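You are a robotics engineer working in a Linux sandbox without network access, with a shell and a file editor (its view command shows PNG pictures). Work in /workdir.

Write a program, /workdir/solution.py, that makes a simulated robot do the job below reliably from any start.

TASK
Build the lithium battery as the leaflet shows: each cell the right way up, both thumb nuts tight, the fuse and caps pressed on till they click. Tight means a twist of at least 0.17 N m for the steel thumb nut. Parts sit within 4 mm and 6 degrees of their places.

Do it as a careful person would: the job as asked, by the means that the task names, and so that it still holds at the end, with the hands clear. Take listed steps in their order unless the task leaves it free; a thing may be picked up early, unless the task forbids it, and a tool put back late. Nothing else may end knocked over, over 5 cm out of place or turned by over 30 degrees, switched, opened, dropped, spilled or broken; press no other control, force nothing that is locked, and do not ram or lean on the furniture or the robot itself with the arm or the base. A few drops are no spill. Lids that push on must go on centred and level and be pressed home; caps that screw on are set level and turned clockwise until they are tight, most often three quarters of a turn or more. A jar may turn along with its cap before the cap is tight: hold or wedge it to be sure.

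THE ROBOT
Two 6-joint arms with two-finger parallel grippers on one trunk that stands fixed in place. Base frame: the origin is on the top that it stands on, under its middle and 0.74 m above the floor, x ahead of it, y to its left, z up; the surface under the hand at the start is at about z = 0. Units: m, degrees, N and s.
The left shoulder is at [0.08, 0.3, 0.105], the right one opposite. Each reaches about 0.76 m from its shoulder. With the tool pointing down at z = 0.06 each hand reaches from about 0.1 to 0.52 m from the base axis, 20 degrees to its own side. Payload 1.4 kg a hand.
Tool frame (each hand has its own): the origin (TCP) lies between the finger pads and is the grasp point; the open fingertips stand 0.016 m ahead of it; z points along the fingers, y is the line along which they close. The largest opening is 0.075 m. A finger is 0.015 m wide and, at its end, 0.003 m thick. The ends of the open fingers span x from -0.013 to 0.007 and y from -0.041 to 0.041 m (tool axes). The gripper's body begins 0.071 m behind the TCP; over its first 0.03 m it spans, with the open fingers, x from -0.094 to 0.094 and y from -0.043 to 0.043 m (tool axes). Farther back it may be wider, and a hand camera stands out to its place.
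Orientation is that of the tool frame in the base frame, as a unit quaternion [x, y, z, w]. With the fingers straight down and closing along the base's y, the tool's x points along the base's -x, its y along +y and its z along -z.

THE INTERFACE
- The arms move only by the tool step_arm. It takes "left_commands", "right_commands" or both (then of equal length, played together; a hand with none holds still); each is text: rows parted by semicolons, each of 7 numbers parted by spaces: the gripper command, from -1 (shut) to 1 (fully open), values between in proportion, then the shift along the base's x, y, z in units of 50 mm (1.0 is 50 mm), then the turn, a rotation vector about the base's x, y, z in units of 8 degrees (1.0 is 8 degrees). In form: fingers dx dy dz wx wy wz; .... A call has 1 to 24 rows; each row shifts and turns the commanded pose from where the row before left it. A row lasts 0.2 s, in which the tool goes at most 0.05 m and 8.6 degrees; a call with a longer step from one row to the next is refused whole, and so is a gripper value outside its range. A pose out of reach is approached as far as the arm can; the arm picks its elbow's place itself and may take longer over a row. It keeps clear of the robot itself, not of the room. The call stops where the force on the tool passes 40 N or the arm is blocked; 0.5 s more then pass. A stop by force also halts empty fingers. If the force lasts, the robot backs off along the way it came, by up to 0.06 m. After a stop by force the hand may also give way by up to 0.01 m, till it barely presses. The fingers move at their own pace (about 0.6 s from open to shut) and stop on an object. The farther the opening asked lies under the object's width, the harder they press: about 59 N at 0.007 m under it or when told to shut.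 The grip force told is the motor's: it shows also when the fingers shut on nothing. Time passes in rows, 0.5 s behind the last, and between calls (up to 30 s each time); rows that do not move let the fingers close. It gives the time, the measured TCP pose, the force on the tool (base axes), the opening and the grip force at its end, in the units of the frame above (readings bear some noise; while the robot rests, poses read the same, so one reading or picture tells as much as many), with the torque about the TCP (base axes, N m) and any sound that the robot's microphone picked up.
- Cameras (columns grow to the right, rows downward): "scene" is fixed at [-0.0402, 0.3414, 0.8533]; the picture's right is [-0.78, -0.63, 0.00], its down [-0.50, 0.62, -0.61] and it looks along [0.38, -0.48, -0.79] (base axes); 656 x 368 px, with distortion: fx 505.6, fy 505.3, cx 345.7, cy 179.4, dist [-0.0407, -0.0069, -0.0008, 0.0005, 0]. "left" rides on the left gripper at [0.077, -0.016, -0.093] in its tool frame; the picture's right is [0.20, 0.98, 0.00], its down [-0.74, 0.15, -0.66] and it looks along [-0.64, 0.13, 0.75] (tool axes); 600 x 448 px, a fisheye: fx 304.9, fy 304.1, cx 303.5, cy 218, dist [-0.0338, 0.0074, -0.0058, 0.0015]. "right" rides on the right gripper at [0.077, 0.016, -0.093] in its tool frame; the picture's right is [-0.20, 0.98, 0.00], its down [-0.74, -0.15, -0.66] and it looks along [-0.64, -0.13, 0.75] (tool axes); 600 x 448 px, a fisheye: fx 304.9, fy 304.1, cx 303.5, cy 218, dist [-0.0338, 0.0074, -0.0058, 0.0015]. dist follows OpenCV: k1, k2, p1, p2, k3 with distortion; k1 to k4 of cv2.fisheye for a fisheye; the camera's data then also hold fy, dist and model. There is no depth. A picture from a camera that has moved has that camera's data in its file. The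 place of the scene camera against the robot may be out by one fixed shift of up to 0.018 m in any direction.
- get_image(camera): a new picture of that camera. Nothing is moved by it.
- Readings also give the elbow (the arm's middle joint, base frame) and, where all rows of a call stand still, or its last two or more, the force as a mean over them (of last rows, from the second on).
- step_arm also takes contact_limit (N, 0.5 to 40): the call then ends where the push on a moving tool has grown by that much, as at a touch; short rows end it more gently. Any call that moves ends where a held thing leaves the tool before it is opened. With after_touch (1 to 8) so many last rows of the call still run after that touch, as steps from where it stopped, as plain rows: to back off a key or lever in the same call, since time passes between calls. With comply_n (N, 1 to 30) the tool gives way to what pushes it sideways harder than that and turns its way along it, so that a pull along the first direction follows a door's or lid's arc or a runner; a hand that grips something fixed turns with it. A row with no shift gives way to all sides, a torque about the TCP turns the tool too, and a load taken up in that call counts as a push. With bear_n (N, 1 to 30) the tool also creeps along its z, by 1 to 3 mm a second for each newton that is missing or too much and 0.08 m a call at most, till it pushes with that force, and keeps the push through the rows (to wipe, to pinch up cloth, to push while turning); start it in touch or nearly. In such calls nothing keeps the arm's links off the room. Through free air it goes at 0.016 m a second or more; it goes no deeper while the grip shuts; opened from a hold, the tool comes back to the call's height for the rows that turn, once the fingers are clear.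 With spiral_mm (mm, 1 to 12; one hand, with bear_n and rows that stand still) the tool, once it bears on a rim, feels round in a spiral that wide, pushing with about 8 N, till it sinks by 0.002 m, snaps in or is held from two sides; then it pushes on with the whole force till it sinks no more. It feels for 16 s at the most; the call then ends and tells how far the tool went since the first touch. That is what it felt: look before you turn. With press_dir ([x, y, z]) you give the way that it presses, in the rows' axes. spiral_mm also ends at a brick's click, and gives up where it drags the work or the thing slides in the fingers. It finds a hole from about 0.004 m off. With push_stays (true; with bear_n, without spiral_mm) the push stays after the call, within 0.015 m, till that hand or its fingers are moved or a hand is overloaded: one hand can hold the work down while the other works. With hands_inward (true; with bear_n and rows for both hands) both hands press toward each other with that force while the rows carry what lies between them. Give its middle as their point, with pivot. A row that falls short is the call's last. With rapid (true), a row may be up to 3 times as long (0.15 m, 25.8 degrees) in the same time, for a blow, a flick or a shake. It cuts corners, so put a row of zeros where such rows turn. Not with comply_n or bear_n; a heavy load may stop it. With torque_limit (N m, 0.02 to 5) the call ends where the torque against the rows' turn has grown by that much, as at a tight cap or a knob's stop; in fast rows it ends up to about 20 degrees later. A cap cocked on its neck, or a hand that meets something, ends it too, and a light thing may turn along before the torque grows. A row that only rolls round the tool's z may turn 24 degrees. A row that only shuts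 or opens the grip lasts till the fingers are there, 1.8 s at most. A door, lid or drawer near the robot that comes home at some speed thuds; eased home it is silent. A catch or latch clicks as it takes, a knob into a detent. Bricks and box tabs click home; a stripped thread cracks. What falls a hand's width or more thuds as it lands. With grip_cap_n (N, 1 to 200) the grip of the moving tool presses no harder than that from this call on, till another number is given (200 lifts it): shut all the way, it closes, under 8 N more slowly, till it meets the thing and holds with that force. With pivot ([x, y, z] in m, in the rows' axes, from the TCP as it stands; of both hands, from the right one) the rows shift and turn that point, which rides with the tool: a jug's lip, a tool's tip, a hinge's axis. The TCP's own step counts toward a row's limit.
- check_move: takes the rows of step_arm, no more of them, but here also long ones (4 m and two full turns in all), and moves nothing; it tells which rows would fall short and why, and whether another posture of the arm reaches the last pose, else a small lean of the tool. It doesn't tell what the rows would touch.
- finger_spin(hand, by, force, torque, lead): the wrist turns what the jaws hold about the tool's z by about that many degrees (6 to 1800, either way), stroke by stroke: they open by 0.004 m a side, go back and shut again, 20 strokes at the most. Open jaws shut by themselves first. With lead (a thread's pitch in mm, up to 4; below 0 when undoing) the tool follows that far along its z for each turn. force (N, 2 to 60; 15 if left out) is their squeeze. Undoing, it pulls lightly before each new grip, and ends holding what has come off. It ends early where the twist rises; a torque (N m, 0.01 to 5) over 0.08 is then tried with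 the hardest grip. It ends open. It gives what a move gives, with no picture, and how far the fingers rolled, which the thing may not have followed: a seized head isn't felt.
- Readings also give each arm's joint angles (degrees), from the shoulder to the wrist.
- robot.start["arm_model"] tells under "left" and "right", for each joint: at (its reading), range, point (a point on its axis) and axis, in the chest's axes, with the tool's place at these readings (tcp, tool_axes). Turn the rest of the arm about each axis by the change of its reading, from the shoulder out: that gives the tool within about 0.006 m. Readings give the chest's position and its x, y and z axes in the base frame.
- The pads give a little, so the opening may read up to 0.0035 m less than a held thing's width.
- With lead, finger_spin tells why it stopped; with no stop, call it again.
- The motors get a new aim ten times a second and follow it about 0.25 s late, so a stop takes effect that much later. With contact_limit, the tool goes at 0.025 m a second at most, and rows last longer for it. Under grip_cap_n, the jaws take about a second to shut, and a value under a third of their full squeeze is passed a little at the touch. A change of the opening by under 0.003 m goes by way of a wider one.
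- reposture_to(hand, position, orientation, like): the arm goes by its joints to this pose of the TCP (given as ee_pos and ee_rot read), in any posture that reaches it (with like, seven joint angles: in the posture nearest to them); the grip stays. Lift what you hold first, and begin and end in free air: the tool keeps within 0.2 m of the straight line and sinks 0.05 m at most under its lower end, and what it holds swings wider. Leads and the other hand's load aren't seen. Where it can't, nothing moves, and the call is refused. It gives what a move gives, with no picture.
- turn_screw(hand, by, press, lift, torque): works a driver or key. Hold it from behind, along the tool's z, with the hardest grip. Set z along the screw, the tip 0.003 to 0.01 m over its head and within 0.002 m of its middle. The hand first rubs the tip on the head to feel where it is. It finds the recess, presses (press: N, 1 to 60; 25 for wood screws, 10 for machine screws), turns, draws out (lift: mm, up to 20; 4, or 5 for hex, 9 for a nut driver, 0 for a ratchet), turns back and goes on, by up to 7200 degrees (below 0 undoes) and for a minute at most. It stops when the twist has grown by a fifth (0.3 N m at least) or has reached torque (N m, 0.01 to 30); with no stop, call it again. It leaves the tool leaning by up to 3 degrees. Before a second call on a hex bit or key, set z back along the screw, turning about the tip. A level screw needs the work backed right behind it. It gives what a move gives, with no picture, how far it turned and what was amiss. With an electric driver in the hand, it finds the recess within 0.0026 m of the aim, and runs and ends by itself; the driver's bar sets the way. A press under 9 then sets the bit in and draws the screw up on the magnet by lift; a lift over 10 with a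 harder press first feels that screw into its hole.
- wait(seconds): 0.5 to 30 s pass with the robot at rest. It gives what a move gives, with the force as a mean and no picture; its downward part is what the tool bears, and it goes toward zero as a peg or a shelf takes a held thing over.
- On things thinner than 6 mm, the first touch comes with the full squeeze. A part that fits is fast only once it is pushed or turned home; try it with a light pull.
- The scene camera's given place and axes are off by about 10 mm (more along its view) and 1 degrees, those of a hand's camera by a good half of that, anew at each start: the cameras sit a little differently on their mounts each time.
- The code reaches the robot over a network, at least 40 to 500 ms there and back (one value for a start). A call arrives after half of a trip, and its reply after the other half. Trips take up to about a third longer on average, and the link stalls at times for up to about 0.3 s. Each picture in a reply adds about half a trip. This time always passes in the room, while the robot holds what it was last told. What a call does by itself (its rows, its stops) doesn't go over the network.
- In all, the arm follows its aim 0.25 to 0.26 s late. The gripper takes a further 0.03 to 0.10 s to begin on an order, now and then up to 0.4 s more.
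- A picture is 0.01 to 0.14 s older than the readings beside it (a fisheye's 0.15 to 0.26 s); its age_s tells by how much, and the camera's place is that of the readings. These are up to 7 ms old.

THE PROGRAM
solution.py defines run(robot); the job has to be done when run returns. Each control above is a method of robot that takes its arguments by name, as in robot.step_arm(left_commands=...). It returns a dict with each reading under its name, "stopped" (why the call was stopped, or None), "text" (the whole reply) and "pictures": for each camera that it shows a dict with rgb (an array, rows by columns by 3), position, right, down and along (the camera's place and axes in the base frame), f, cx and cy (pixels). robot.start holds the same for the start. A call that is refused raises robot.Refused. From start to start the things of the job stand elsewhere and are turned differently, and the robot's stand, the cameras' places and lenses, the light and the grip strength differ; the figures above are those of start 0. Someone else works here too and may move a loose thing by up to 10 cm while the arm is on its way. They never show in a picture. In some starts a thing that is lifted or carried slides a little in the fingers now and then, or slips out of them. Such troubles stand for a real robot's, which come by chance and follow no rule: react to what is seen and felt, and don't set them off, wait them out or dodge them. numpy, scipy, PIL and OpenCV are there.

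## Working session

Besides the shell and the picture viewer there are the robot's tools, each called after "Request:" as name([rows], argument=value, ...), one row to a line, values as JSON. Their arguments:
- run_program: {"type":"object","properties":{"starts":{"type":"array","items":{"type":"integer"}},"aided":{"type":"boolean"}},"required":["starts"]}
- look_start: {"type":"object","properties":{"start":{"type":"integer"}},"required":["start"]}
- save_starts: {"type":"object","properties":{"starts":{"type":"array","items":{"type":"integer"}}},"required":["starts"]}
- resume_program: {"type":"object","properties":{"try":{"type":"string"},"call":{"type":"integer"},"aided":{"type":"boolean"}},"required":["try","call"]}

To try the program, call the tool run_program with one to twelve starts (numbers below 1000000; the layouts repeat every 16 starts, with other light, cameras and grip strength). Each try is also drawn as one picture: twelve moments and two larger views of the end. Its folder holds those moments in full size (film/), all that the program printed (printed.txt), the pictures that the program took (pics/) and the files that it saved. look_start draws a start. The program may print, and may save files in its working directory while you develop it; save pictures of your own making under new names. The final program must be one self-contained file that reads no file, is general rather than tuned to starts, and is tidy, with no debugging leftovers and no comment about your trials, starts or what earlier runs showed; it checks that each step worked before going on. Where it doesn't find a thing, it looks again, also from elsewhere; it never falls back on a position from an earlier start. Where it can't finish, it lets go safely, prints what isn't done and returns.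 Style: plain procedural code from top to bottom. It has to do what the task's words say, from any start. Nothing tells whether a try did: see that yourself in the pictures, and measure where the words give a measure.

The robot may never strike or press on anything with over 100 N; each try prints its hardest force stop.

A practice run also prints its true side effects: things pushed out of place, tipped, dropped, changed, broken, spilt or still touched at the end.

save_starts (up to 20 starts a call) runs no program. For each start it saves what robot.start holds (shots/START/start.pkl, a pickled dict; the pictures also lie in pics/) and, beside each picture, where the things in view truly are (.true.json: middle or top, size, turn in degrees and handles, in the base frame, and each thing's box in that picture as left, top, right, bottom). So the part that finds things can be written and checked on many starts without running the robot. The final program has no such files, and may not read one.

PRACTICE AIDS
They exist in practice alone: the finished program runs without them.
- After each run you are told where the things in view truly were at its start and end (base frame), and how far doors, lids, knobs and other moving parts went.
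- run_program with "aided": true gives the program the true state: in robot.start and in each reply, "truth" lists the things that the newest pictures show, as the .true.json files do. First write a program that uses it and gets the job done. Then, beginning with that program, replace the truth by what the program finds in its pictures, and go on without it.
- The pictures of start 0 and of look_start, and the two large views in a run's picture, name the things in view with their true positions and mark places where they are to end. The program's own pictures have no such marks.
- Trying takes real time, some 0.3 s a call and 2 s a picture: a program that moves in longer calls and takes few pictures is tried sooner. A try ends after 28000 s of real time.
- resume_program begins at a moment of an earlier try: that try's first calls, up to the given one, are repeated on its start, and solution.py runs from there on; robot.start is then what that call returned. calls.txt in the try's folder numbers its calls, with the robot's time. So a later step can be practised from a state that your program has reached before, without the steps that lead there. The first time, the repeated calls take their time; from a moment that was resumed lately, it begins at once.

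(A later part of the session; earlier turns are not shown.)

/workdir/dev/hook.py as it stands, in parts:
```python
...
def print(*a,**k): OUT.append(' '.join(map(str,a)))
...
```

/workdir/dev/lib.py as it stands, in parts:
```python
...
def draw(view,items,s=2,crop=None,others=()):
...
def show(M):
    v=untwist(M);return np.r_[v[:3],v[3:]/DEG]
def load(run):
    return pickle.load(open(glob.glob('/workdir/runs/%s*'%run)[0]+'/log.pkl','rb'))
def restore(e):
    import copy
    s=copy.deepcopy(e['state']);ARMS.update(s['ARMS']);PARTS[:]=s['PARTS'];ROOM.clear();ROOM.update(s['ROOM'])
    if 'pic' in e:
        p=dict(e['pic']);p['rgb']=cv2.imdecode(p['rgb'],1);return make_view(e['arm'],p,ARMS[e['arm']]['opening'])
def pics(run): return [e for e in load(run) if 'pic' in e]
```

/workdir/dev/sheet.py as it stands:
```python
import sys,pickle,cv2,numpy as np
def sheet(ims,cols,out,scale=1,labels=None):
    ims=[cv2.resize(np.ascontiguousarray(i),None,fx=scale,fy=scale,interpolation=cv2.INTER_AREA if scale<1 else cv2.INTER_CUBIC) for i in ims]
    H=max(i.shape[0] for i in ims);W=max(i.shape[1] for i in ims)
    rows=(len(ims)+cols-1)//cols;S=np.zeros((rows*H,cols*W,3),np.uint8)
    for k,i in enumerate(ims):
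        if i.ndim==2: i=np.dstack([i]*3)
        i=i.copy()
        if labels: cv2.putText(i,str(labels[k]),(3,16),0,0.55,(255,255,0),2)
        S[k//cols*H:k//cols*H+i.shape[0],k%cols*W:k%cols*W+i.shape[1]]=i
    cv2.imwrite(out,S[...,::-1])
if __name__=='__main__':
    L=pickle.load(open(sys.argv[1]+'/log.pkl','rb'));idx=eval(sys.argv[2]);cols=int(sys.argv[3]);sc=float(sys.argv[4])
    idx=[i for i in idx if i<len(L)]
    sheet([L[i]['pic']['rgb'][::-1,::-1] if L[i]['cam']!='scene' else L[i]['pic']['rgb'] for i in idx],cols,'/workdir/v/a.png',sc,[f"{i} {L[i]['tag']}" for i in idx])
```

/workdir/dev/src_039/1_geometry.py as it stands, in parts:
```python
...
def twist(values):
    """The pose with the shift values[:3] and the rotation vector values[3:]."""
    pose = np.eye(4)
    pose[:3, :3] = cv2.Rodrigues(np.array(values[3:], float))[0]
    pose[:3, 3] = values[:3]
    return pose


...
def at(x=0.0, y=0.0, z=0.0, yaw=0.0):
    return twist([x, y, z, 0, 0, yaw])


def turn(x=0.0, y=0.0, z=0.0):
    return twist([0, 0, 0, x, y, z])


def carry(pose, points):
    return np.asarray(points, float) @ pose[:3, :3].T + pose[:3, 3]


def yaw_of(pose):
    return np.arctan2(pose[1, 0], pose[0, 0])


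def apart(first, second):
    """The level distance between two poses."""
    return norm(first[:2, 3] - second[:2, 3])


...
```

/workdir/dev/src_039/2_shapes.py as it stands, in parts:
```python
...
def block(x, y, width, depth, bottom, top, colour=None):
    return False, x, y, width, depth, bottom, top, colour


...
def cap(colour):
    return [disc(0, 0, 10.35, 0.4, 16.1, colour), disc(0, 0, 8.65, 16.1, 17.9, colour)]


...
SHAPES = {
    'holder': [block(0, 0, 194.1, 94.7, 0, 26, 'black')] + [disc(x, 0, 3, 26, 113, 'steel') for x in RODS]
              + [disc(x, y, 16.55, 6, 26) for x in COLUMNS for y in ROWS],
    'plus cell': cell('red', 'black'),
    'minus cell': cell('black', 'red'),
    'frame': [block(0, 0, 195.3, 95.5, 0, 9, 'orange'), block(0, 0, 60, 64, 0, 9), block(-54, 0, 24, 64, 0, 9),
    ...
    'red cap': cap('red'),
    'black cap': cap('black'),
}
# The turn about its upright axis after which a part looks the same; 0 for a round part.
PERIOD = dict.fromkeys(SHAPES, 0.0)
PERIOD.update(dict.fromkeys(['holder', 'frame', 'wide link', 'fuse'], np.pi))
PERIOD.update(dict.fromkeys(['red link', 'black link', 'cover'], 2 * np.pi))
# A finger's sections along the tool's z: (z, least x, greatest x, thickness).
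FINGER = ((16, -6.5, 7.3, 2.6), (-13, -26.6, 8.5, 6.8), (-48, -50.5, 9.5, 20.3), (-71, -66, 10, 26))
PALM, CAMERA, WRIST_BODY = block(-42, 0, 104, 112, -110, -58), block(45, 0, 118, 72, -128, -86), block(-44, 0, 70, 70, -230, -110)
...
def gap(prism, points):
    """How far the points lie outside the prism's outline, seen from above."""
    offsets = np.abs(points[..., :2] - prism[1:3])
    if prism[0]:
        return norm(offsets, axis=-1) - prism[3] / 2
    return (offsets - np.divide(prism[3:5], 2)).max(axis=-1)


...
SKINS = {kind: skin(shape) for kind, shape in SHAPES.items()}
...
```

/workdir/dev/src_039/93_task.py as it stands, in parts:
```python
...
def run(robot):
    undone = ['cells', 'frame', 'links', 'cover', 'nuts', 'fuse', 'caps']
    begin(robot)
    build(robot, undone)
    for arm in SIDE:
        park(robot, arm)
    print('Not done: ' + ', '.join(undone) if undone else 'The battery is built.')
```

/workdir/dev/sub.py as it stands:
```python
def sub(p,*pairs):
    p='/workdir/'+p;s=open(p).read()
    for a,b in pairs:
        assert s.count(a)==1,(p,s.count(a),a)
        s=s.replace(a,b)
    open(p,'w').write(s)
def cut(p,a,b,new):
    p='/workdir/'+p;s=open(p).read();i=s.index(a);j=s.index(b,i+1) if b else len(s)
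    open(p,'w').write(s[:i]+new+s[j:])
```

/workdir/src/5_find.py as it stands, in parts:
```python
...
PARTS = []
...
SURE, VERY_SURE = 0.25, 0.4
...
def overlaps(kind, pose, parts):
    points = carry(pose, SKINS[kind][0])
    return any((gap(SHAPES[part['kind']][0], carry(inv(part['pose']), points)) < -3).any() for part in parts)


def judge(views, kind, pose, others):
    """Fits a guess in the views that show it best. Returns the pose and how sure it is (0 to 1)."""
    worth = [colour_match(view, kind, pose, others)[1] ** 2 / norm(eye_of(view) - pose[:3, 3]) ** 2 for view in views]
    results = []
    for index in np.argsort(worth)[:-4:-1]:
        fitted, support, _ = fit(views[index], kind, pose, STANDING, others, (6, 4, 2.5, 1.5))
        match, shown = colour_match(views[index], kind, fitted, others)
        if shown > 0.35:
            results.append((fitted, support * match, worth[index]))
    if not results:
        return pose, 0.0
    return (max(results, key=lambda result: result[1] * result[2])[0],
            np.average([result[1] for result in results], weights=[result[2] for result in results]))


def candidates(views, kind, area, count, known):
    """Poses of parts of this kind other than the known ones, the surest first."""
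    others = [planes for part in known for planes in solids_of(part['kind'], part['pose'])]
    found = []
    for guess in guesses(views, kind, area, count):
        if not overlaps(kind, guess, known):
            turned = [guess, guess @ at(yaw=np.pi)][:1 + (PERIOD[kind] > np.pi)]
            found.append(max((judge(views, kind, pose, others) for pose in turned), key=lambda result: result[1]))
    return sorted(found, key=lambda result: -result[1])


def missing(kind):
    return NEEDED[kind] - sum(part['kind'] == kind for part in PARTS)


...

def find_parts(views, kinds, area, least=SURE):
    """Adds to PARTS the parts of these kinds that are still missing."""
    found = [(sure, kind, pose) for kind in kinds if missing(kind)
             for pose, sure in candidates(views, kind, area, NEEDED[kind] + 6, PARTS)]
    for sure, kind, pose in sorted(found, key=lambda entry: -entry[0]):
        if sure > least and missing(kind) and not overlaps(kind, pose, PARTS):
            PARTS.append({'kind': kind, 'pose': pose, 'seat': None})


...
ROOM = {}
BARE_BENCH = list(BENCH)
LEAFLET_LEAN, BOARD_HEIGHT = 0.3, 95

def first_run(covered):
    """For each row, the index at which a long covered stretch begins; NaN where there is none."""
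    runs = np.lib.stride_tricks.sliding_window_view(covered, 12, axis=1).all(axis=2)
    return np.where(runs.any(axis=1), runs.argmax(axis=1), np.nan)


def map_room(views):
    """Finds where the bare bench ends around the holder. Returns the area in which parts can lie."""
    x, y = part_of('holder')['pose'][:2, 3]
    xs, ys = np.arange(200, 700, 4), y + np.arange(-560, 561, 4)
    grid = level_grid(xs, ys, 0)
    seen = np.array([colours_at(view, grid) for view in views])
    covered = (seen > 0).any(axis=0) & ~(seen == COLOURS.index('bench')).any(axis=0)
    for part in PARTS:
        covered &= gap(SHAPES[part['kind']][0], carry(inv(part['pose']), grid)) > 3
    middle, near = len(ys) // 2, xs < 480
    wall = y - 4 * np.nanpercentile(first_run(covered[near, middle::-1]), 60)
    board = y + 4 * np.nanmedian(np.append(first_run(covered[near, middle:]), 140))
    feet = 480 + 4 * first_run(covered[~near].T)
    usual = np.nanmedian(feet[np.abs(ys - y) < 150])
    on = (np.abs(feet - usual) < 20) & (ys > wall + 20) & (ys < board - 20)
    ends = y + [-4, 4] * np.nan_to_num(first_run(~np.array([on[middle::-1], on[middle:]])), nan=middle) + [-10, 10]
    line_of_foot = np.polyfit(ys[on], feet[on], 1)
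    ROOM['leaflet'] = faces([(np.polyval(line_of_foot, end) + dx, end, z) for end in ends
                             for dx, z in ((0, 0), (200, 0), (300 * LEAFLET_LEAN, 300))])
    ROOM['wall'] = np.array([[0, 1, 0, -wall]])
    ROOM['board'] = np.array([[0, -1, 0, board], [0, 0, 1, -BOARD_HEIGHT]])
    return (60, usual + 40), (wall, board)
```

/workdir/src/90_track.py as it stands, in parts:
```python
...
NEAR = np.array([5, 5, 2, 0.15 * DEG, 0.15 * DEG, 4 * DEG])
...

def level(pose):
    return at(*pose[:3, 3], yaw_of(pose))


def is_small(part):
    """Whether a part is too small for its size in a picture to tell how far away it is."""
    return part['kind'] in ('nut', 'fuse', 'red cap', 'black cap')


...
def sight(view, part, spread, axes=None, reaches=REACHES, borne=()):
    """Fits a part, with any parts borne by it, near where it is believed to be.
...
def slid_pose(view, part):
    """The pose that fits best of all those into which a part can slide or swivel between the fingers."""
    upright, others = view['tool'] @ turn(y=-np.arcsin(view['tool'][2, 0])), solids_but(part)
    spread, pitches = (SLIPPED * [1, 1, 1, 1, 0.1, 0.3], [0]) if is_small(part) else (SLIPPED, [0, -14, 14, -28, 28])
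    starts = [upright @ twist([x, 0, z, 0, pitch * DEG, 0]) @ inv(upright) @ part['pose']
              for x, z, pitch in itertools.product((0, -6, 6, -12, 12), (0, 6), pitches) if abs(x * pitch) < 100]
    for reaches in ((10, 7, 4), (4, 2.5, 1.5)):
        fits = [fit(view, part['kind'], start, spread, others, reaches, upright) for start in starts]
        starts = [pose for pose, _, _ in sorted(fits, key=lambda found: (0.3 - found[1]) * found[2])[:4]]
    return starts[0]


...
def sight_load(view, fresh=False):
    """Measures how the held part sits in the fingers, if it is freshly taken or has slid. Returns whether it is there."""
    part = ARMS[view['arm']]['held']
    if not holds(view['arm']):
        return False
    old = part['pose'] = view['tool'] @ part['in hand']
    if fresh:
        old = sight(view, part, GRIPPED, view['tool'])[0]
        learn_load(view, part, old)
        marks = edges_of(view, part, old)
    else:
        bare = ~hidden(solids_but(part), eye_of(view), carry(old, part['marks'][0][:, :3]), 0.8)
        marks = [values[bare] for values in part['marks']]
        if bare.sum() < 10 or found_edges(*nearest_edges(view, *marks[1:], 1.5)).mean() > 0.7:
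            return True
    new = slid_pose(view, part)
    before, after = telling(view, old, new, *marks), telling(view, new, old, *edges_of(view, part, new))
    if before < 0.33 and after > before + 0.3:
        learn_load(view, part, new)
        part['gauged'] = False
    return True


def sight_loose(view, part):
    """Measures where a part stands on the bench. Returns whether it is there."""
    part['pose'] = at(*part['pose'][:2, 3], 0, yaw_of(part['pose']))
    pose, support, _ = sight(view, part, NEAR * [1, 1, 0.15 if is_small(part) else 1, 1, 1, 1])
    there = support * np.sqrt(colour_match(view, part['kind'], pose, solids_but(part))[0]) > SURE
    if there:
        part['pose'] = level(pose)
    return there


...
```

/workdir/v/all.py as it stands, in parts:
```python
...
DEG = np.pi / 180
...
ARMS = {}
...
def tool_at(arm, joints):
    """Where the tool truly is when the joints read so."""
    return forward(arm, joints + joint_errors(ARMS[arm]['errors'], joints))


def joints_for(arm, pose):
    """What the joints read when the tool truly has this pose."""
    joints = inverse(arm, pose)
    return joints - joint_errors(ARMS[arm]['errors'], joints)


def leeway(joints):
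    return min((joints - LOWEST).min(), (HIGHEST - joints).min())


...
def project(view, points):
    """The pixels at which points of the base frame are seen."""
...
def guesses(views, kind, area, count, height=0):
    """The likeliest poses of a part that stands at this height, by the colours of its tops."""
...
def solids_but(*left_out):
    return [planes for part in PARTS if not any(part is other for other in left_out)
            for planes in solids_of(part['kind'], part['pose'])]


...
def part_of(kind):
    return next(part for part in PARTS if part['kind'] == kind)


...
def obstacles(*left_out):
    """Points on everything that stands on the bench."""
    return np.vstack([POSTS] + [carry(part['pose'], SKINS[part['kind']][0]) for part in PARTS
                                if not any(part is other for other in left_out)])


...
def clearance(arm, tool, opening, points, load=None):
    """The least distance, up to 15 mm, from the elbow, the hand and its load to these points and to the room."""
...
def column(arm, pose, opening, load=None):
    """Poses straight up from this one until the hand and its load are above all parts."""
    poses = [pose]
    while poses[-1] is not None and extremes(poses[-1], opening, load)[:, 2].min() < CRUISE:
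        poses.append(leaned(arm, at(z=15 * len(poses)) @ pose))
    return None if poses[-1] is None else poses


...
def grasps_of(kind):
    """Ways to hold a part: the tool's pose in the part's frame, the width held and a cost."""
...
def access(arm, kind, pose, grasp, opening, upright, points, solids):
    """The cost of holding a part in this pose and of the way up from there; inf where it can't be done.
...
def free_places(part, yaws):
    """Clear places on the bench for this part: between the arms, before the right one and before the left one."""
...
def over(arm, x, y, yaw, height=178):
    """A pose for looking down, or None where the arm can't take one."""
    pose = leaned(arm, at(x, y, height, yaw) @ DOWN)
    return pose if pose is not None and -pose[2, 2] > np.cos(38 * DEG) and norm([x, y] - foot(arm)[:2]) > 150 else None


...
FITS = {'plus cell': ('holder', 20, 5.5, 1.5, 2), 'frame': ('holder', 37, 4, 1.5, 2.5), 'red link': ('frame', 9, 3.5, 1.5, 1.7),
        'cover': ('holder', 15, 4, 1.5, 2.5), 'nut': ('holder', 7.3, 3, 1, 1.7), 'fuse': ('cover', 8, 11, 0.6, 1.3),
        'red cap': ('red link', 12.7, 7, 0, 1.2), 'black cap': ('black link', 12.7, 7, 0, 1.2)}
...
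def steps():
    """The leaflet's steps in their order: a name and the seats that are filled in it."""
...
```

```bash
cd /workdir; export OMP_NUM_THREADS=1; python3 - <<'E'
exec(open('dev/sub.py').read())
sub('src/5_find.py',
('''    ends = y + [-4, 4] * np.nan_to_num(first_run(~np.array([on[middle::-1], on[middle:]])), nan=middle) + [-10, 10]
''','''    counts = np.convolve(on, np.ones(LEAFLET_WIDTH // 4), 'same')
    ends = ys[counts == counts.max()].mean() + np.array([-0.5, 0.5]) * (LEAFLET_WIDTH + 10)
'''),('LEAFLET_LEAN, BOARD_HEIGHT = 0.3, 95','LEAFLET_WIDTH, LEAFLET_LEAN, BOARD_HEIGHT = 424, 0.3, 95'))
E
cat > /tmp/g.py <<'E'
exec(open('/workdir/dev/lib.py').read())
S=pickle.load(open('/workdir/v/states.pkl','rb'))
for d in sorted(glob.glob('/workdir/runs/03[89]*')):
    L=pickle.load(open(d+'/log.pkl','rb'));e=[e for e in L if e['tag'].startswith('begin')][0];V=[restore(x) for x in L if x['tag']=='survey_view']
    restore(e);old=ROOM['leaflet']
    for v in V: v.update(tool=tool_at(v['arm'],v['joints']),mount=ARMS[v['arm']]['mount'])
    PARTS[:]=PARTS[:3];map_room(V);k=int(d.split('start')[1])%16;S[k]['ROOM']=dict(ROOM);y=PARTS[0]['pose'][1,3]
    f=lambda P:sorted(round(-p[3]/p[1]-y) for p in P if abs(p[1])>.99)
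    print(d[-2:],f(old),f(ROOM['leaflet']),end=' | ')
pickle.dump(S,open('/workdir/v/states.pkl','wb'))
E
python3 /tmp/g.py; echo; timeout 400 python3 dev/pl.py 3 13 2 8 4 5
```

```text
48 [-282, 154] [-279, 155] | 52 [-238, 186] [-241, 193] | 53 [-202, 226] [-203, 231] | 58 [-166, 258] [-169, 265] | 65 [-178, 246] [-181, 253] | 66 [-182, 246] [-183, 251] | 67 [-230, 198] [-231, 203] | 68 [-238, 186] [-241, 193] | 69 [-202, 226] [-203, 231] | 70 [-210, 218] [-211, 223] | 71 [-218, 210] [-219, 215] | 72 [-214, 210] [-217, 217] | 73 [-214, 210] [-217, 217] | 75 [-210, 218] [-211, 223] | 76 [-190, 238] [-191, 243] | 77 [-347, 218] [-211, 223] | 
L13 (minus cell l1.2/0) (cover r1.0/-16) st239 st164 t55
L3 (plus cell l1.2/0) (frame r1.4/0) (red link l0.9/0) FAIL-cover st194 st240 t79
L2 st232 st239 FAIL-fuse t26
L8 st239 st232 t24
L4 (minus cell l1.1/0) st240 st157 t43
L5 (plus cell l1.1/0) st232 st255 (fuse r1.3/-24) t51
```

```bash
cd /workdir; export OMP_NUM_THREADS=1; cat > /tmp/g.py <<'E'
exec(open('/workdir/dev/lib.py').read())
S=pickle.load(open('/workdir/v/states.pkl','rb'));restore({'state':S[3]})
for name,seats in steps()[:3]:
    for kind,seat in seats:
        part=next(p for p in PARTS if p['kind']==kind and p['seat'] is None);A=part_of(FITS[kind][0]);part.update(seat=A['seat']@seat,pose=A['pose']@seat)
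part=part_of('cover');print(show(part['pose']),ROOM['wall'],show(part_of('holder')['pose']));pts=obstacles(part);arm='right'
for g,w,c in grasps_of('cover'):
    tool=part['pose']@g;load=('cover',inv(g));col=column(arm,tool,w+13,load)
    q=joints_for(arm,tool)
    if leeway(q)>0: print(w,(q/DEG).round(),'tilt %.0f'%(np.arcsin(g[2,0])/DEG),'room %.0f'%clearance(arm,tool,w+13,pts),col and [round(clearance(arm,p,w+13,pts,load)) for p in col[::2]],'%.1f'%access(arm,'cover',part['pose'],g,w+13,20,pts,solids_but(part)))
print([show(p)[[0,1,5]] for p in free_places(part,[0,1,-1])])
E
python3 /tmp/g.py
```

```text
[ 416.67 -434.54   -0.43    0.15   -0.21  166.98] [[  0.     1.     0.   505.14]] [ 365.81 -125.14   -0.28    0.2     0.21   85.49]
12 [-24.  37.  75.  65.  -4.  -8.] tilt -0 room -35 [-35, -35, -35, -32, -26, -23, -20] inf
12 [-24.  29.  87.  53.  -6.  -8.] tilt -8 room -30 [-30, -30, -30, -30, -30, -24] inf
12 [-23.  49.  58.  81.  -2.  -7.] tilt 10 room -40 [-40, -38, -32, -26, -24, -21, -18] inf
12 [-25.  22.  98.  42.  -7.  -8.] tilt -16 room -24 [-24, -24, -24, -24, -24, -24] inf
12 [-26.  15. 109.  30.  -9.  -9.] tilt -24 room -21 [-21, -21, -21, -21, -21, -21] inf
12 [-27.   9. 118.  19. -11.  -9.] tilt -32 room -18 [-18, -18, -18, -18, -18, -18] inf
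12 [-28.   5. 128.   6. -13.  -8.] tilt -40 room -14 [-14, -14, -14, -14, -14, -14] inf
52 [-31.  30.  87.  60.  -4.  75.] tilt -0 room -79 [-79, -79, -79, -79, -76, -70] inf
52 [-18.  26.  93.  58.  -4. -92.] tilt -0 room -63 [-63, -63, -63, -63, -61, -58] inf
52 [-28.  28.  90.  58.   4.  78.] tilt -8 room -49 [-49, -49, -49, -49, -46, -43] inf
52 [-22.  27.  91.  61. -12. -96.] tilt -8 room -80 [-80, -80, -80, -80, -78, -74] inf
52 [-35.  34.  84.  64. -13.  71.] tilt 10 room -112 [-112, -112, -112, -112, -107, -102] inf
52 [-14.  27.  95.  56.   6. -88.] tilt 10 room -45 [-45, -45, -45, -45, -45, -41] inf
52 [-24.  26.  91.  57.  12.  82.] tilt -16 room -36 [-36, -36, -36, -36, -36, -33] inf
52 [ -26.   29.   88.   65.  -20. -100.] tilt -16 room -96 [-96, -96, -96, -96, -92, -88] inf
52 [-39.  39.  79.  69. -22.  66.] tilt 20 room -141 [-141, -141, -141, -139, -135, -131, -124] inf
52 [-10.  28.  96.  55.  16. -83.] tilt 20 room -25 [-25, -25, -25, -25, -25, -21] inf
52 [-20.  26.  93.  56.  20.  85.] tilt -24 room -23 [-23, -23, -23, -23, -23, -19] inf
52 [ -29.   31.   85.   69.  -27. -105.] tilt -24 room -108 [-108, -108, -108, -105, -102, -99, -96] inf
52 [-41.  43.  75.  73. -29.  62.] tilt 28 room -160 [-160, -160, -158, -155, -152, -148, -144] inf
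52 [ -7.  30.  96.  55.  24. -80.] tilt 28 room -7 [-7, -7, -7, -7, -7, -5] inf
52 [-17.  26.  94.  56.  28.  89.] tilt -32 room -9 [-9, -9, -9, -9, -9, -5] inf
52 [ -33.   34.   81.   74.  -34. -110.] tilt -32 room -118 [-118, -118, -117, -115, -113, -110, -107] inf
52 [-13.  27.  94.  57.  36.  93.] tilt -40 room 6 [2, 2, 2, 2, 2, 1] inf
52 [ -36.   39.   77.   80.  -41. -116.] tilt -40 room -125 None inf
[array([200.,  80.,   0.]), array([ 300., -320.,    0.]), array([300., 140.,   0.])]
```

```bash
cd /workdir; grep -h -B3 -A3 "left the tool\|thud" runs/03[89]*/out.txt | grep -v "swing_to\|run_nut\|tighten\|next_aim\|^      off\|head pan" | cut -c1-110 | grep -A3 "STOP\|thud" | grep -v "^--" | awk '/STOP/{s=$0;next} {if(s!=""){print substr(s,1,42) " >> " $0;s=""} else if(/thud/)print}' | head -40; grep -c "pick True" runs/03[89]*/out.txt | awk -F: '{s+=$2} END{print s}'; grep -H "pick False.* w0\.\|holds False" runs/03[89]*/out.txt | cut -c5-110
```

```text
  STOP@72 stopped in row 12 (left hand): t >>   TEXT@72 stopped in row 12 (left hand): the held thing left the tool; the commanded pose is now the measured 
  STOP@67 stopped in row 9 (right hand): t >>   TEXT@67 stopped in row 9 (right hand): the held thing left the tool; the commanded pose is now the measured 
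  STOP@271 stopped in row 9 (right hand):  >>   TEXT@271 stopped in row 9 (right hand): the held thing left the tool; the commanded pose is now the measured
  STOP@825 stopped in row 16 (right hand): >>   TEXT@825 stopped in row 16 (right hand): the held thing left the tool; the commanded pose is now the measure
  STOP@829 stopped in row 12 (right hand): >>   TEXT@829 stopped in row 12 (right hand): the held thing left the tool; the commanded pose is now the measure
  STOP@833 stopped in row 13 (right hand): >>   TEXT@833 stopped in row 13 (right hand): the held thing left the tool; the commanded pose is now the measure
  STOP@864 stopped in row 14 (right hand): >>   TEXT@864 stopped in row 14 (right hand): the held thing left the tool; the commanded pose is now the measure
  STOP@868 stopped in row 15 (right hand): >>   TEXT@868 stopped in row 15 (right hand): the held thing left the tool; the commanded pose is now the measure
  STOP@872 stopped in row 15 (right hand): >>   TEXT@872 stopped in row 15 (right hand): the held thing left the tool; the commanded pose is now the measure
  STOP@876 stopped in row 15 (right hand): >>   TEXT@876 stopped in row 15 (right hand): the held thing left the tool; the commanded pose is now the measure
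  STOP@880 stopped in row 14 (right hand): >>   TEXT@880 stopped in row 14 (right hand): the held thing left the tool; the commanded pose is now the measure
  STOP@884 stopped in row 15 (right hand): >>   TEXT@884 stopped in row 15 (right hand): the held thing left the tool; the commanded pose is now the measure
  STOP@888 stopped in row 14 (right hand): >>   TEXT@888 stopped in row 14 (right hand): the held thing left the tool; the commanded pose is now the measure
  STOP@328 stopped in row 11 (right hand): >>   pick False minus cell right c1.35 tilt-16 w0.0  @328
  STOP@385 stopped in row 9 (right hand):  >>   pick False red link right c0.92 tilt-8 w0.0  @385
  STOP@204 stopped in row 12 (right hand): >>   pick False plus cell right c1.10 tilt-0 w0.0  @204
  STOP@347 stopped in row 10 (right hand): >>   pick False frame right c1.84 tilt20 w0.0  @347
  STOP@564 stopped in row 9 (right hand):  >>   pick False cover right c1.01 tilt-8 w0.3  @564
  STOP@793 stopped in row 24 (right hand): >>   reach_for True @130
  STOP@134 stopped in row 10 (right hand): >>   TEXT@134 heard: thud
241
/038_start52/out.txt:  pick False minus cell left c1.20 tilt-16 w0.0  @73
/038_start58/out.txt:  pick False minus cell right c1.10 tilt-0 w0.1  @68
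/038_start58/out.txt:  pick False plus cell right c1.42 tilt-24 w0.2  @272
/039_start65/out.txt:  pick False minus cell right c1.35 tilt-16 w0.0  @328
/039_start66/out.txt:  pick False red link right c0.92 tilt-8 w0.0  @385
/039_start67/out.txt:  pick False plus cell right c1.10 tilt-0 w0.0  @204
/039_start68/out.txt:  pick False frame right c1.84 tilt20 w0.0  @347
/039_start68/out.txt:  pick False cover right c1.01 tilt-8 w0.3  @564
```

```bash
cd /workdir; export OMP_NUM_THREADS=1; python3 - <<'E'
exec(open('dev/sub.py').read())
sub('src/1_geometry.py',('''def apart(first, second):''','''def upright(pose):
    return pose[2, 2] > 0.7


def level(pose):
    """The pose without its slight lean; that of a part that has fallen over stays as it is."""
    return at(*pose[:3, 3], yaw_of(pose)) if upright(pose) else pose


def apart(first, second):'''))
sub('src/2_shapes.py',('''    'black cap': cap('black'),
}''','''    'black cap': cap('black'),
    # Rough outlines, to look for the one and to keep clear of the other.
    'lying cell': [block(0, 0, 53, 32, 12, 20, 'teal')],
    'battery': [block(0, 0, 196, 96, 0, 100, 'grey'), block(0, 0, 196, 60, 100, 118, 'grey')],
}
CELLS = ('plus cell', 'minus cell')
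# A fallen cell's pose against the spot under its middle.
LYING = at(-35, 0, 16) @ turn(y=np.pi / 2)'''),
("['holder', 'frame', 'wide link', 'fuse'], np.pi","['holder', 'frame', 'wide link', 'fuse', 'lying cell'], np.pi"))
sub('src/5_find.py',
('''    points = carry(pose, SKINS[kind][0])
    return any((gap(SHAPES[part['kind']][0], carry(inv(part['pose']), points)) < -3).any() for part in parts)
''','''    for part in parts:
        points = carry(inv(part['pose']) @ pose, SKINS[kind][0])
        if ((gap(SHAPES[part['kind']][0], points) < -3) & (upright(part['pose']) | (np.abs(points[:, 2] - 35) < 32))).any():
            return True
    return False
'''),
("STANDING, others, (6, 4, 2.5, 1.5))","STANDING, others, (6, 4, 2.5, 1.5), at(*pose[:3, 3]))"),
('''def candidates(views, kind, area, count, known):
    """Poses of parts of this kind other than the known ones, the surest first."""''','''def candidates(views, kind, area, count, known, fallen=False):
    """Poses of parts of this kind other than the known ones, the surest first."""'''),
('''    for guess in guesses(views, kind, area, count):
        if not overlaps(kind, guess, known):
            turned = [guess, guess @ at(yaw=np.pi)][:1 + (PERIOD[kind] > np.pi)]
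            found.append(max((judge(views, kind, pose, others) for pose in turned), key=lambda result: result[1]))
''','''    for guess in guesses(views, 'lying cell' if fallen else kind, area, count):
        turned = [guess, guess @ at(yaw=np.pi)]
        poses = [pose @ at(x) @ LYING for pose in turned for x in (0, -8, 8)] if fallen else turned[:1 + (PERIOD[kind] > np.pi)]
        if not overlaps(kind, poses[0], known):
            found.append(max((judge(views, kind, pose, others) for pose in poses), key=lambda result: result[1]))
'''),
('''def find_parts(views, kinds, area, least=SURE):
    """Adds to PARTS the parts of these kinds that are still missing."""''','''def find_parts(views, kinds, area, least=SURE, fallen=False):
    """Adds to PARTS the parts of these kinds that are still missing: those that stand, or cells that have fallen over."""'''),
("NEEDED[kind] + 6, PARTS)]","NEEDED[kind] + 6, PARTS, fallen)]"))
sub('src/90_track.py',('''def level(pose):
    return at(*pose[:3, 3], yaw_of(pose))


''',''),
('''    part['pose'] = at(*part['pose'][:2, 3], 0, yaw_of(part['pose']))
    pose, support, _ = sight(view, part, NEAR * [1, 1, 0.15 if is_small(part) else 1, 1, 1, 1])
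''','''    part['pose'] = at(z=(0 if upright(part['pose']) else LYING[2, 3]) - part['pose'][2, 3]) @ level(part['pose'])
    pose, support, _ = sight(view, part, NEAR * [1, 1, 0.15 if is_small(part) else 1, 1, 1, 1], at(*part['pose'][:3, 3]))
'''),
('''    upright, others = view['tool'] @''','''    axes, others = view['tool'] @'''),
("starts = [upright @ twist([x, 0, z, 0, pitch * DEG, 0]) @ inv(upright) @","starts = [axes @ twist([x, 0, z, 0, pitch * DEG, 0]) @ inv(axes) @"),
("spread, others, reaches, upright)","spread, others, reaches, axes)"),
('''    if before < 0.33 and after > before + 0.3:
''','''    jump = norm(project(view, carry(new, marks[0][:, :3])) - project(view, carry(old, marks[0][:, :3])), axis=1)
    if before < 0.33 and after > before + 0.3 and (fresh or jump.mean() > 2.2):
'''))
E
sed -i 's/\bupright\b/plumb/g' src/7_plan.py src/93_task.py; grep -n "plumb" src/7_plan.py src/93_task.py | head -20
cat > /tmp/g.py <<'E'
exec(open('/workdir/dev/lib.py').read())
ims=[]
for run,c in(('039_start67',204),('039_start71',134)):
    P=[e for e in pics(run) if e['state']['calls']>c and e['tag']=='search']
    for e in P[:8]:
        v=restore(e);BARE_BENCH[:]=e['state']['BARE'];t=time.time();kind=[k for k in CELLS if missing(k)][0]
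        C=candidates([v],kind,BARE_BENCH,10,PARTS,True)
        print(run[-2:],e['state']['calls'],kind,[(p[:2,3].round().tolist(),round(s,2)) for p,s in C[:3]],'%.1f'%(time.time()-t))
        ims.append(draw(v,[(kind,p) for p,s in C[:2] if s>.25],2))
sheet(ims[:4]+ims[8:12],4,'/workdir/v/a.png',0.38,['']*8)
E
python3 /tmp/g.py
```

```text
src/7_plan.py:140:def access(arm, kind, pose, grasp, opening, plumb, points, solids):
src/7_plan.py:143:    The first stretch of that way, of the length plumb, is made without leaning.
src/7_plan.py:146:    slack = min(leeway(joints_for(arm, at(z=height) @ tool)) for height in (-3, plumb)) / DEG
src/7_plan.py:154:        room = min(room, clearance(arm, above, opening, points, load if above[2, 3] > tool[2, 3] + plumb else None))
src/7_plan.py:161:def plan(part, goals, plumb):
src/7_plan.py:171:            places = [(access(arm, kind, pose, grasp, width + RELEASE_ROOM, plumb, *others), pose)
src/7_plan.py:192:def plan_relay(part, goals, plumb):
src/7_plan.py:198:        second = plan(part, goals, plumb)
src/93_task.py:45:    goals, plumb = [at(*anchor['pose'][:2, 3], anchor['seat'][2, 3], yaw_of(anchor['pose'])) @ seat], CLEAR[kind] + 8
src/93_task.py:48:        ways.append((plan(part, goals, plumb) or {'cost': np.inf}, part))
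src/93_task.py:55:        relay = way['cost'] > 1.7 and other.get('moves', 0) < 2 and plan_relay(other, goals, plumb)
67 209 plus cell [] 0.3
67 211 plus cell [] 0.3
67 213 plus cell [] 0.2
67 216 plus cell [] 0.2
67 220 plus cell [] 0.2
67 224 plus cell [] 0.2
67 226 plus cell [] 0.2
67 228 plus cell [([572.0, -170.0], np.float64(0.13))] 0.4
71 139 minus cell [([401.0, -14.0], np.float64(0.62)), ([306.0, 129.0], np.float64(0.54))] 0.5
71 142 minus cell [([401.0, -14.0], np.float64(0.69))] 0.4
71 144 minus cell [] 0.3
71 147 minus cell [([400.0, -13.0], np.float64(0.61)), ([306.0, 127.0], np.float64(0.54))] 0.6
71 150 minus cell [([304.0, 122.0], np.float64(0.52)), ([398.0, -16.0], np.float64(0.52))] 0.5
71 152 minus cell [] 0.3
71 155 minus cell [([309.0, 127.0], np.float64(0.69)), ([402.0, -12.0], np.float64(0.6))] 0.5
71 159 minus cell [([403.0, -5.0], np.float64(0.37))] 0.4
```

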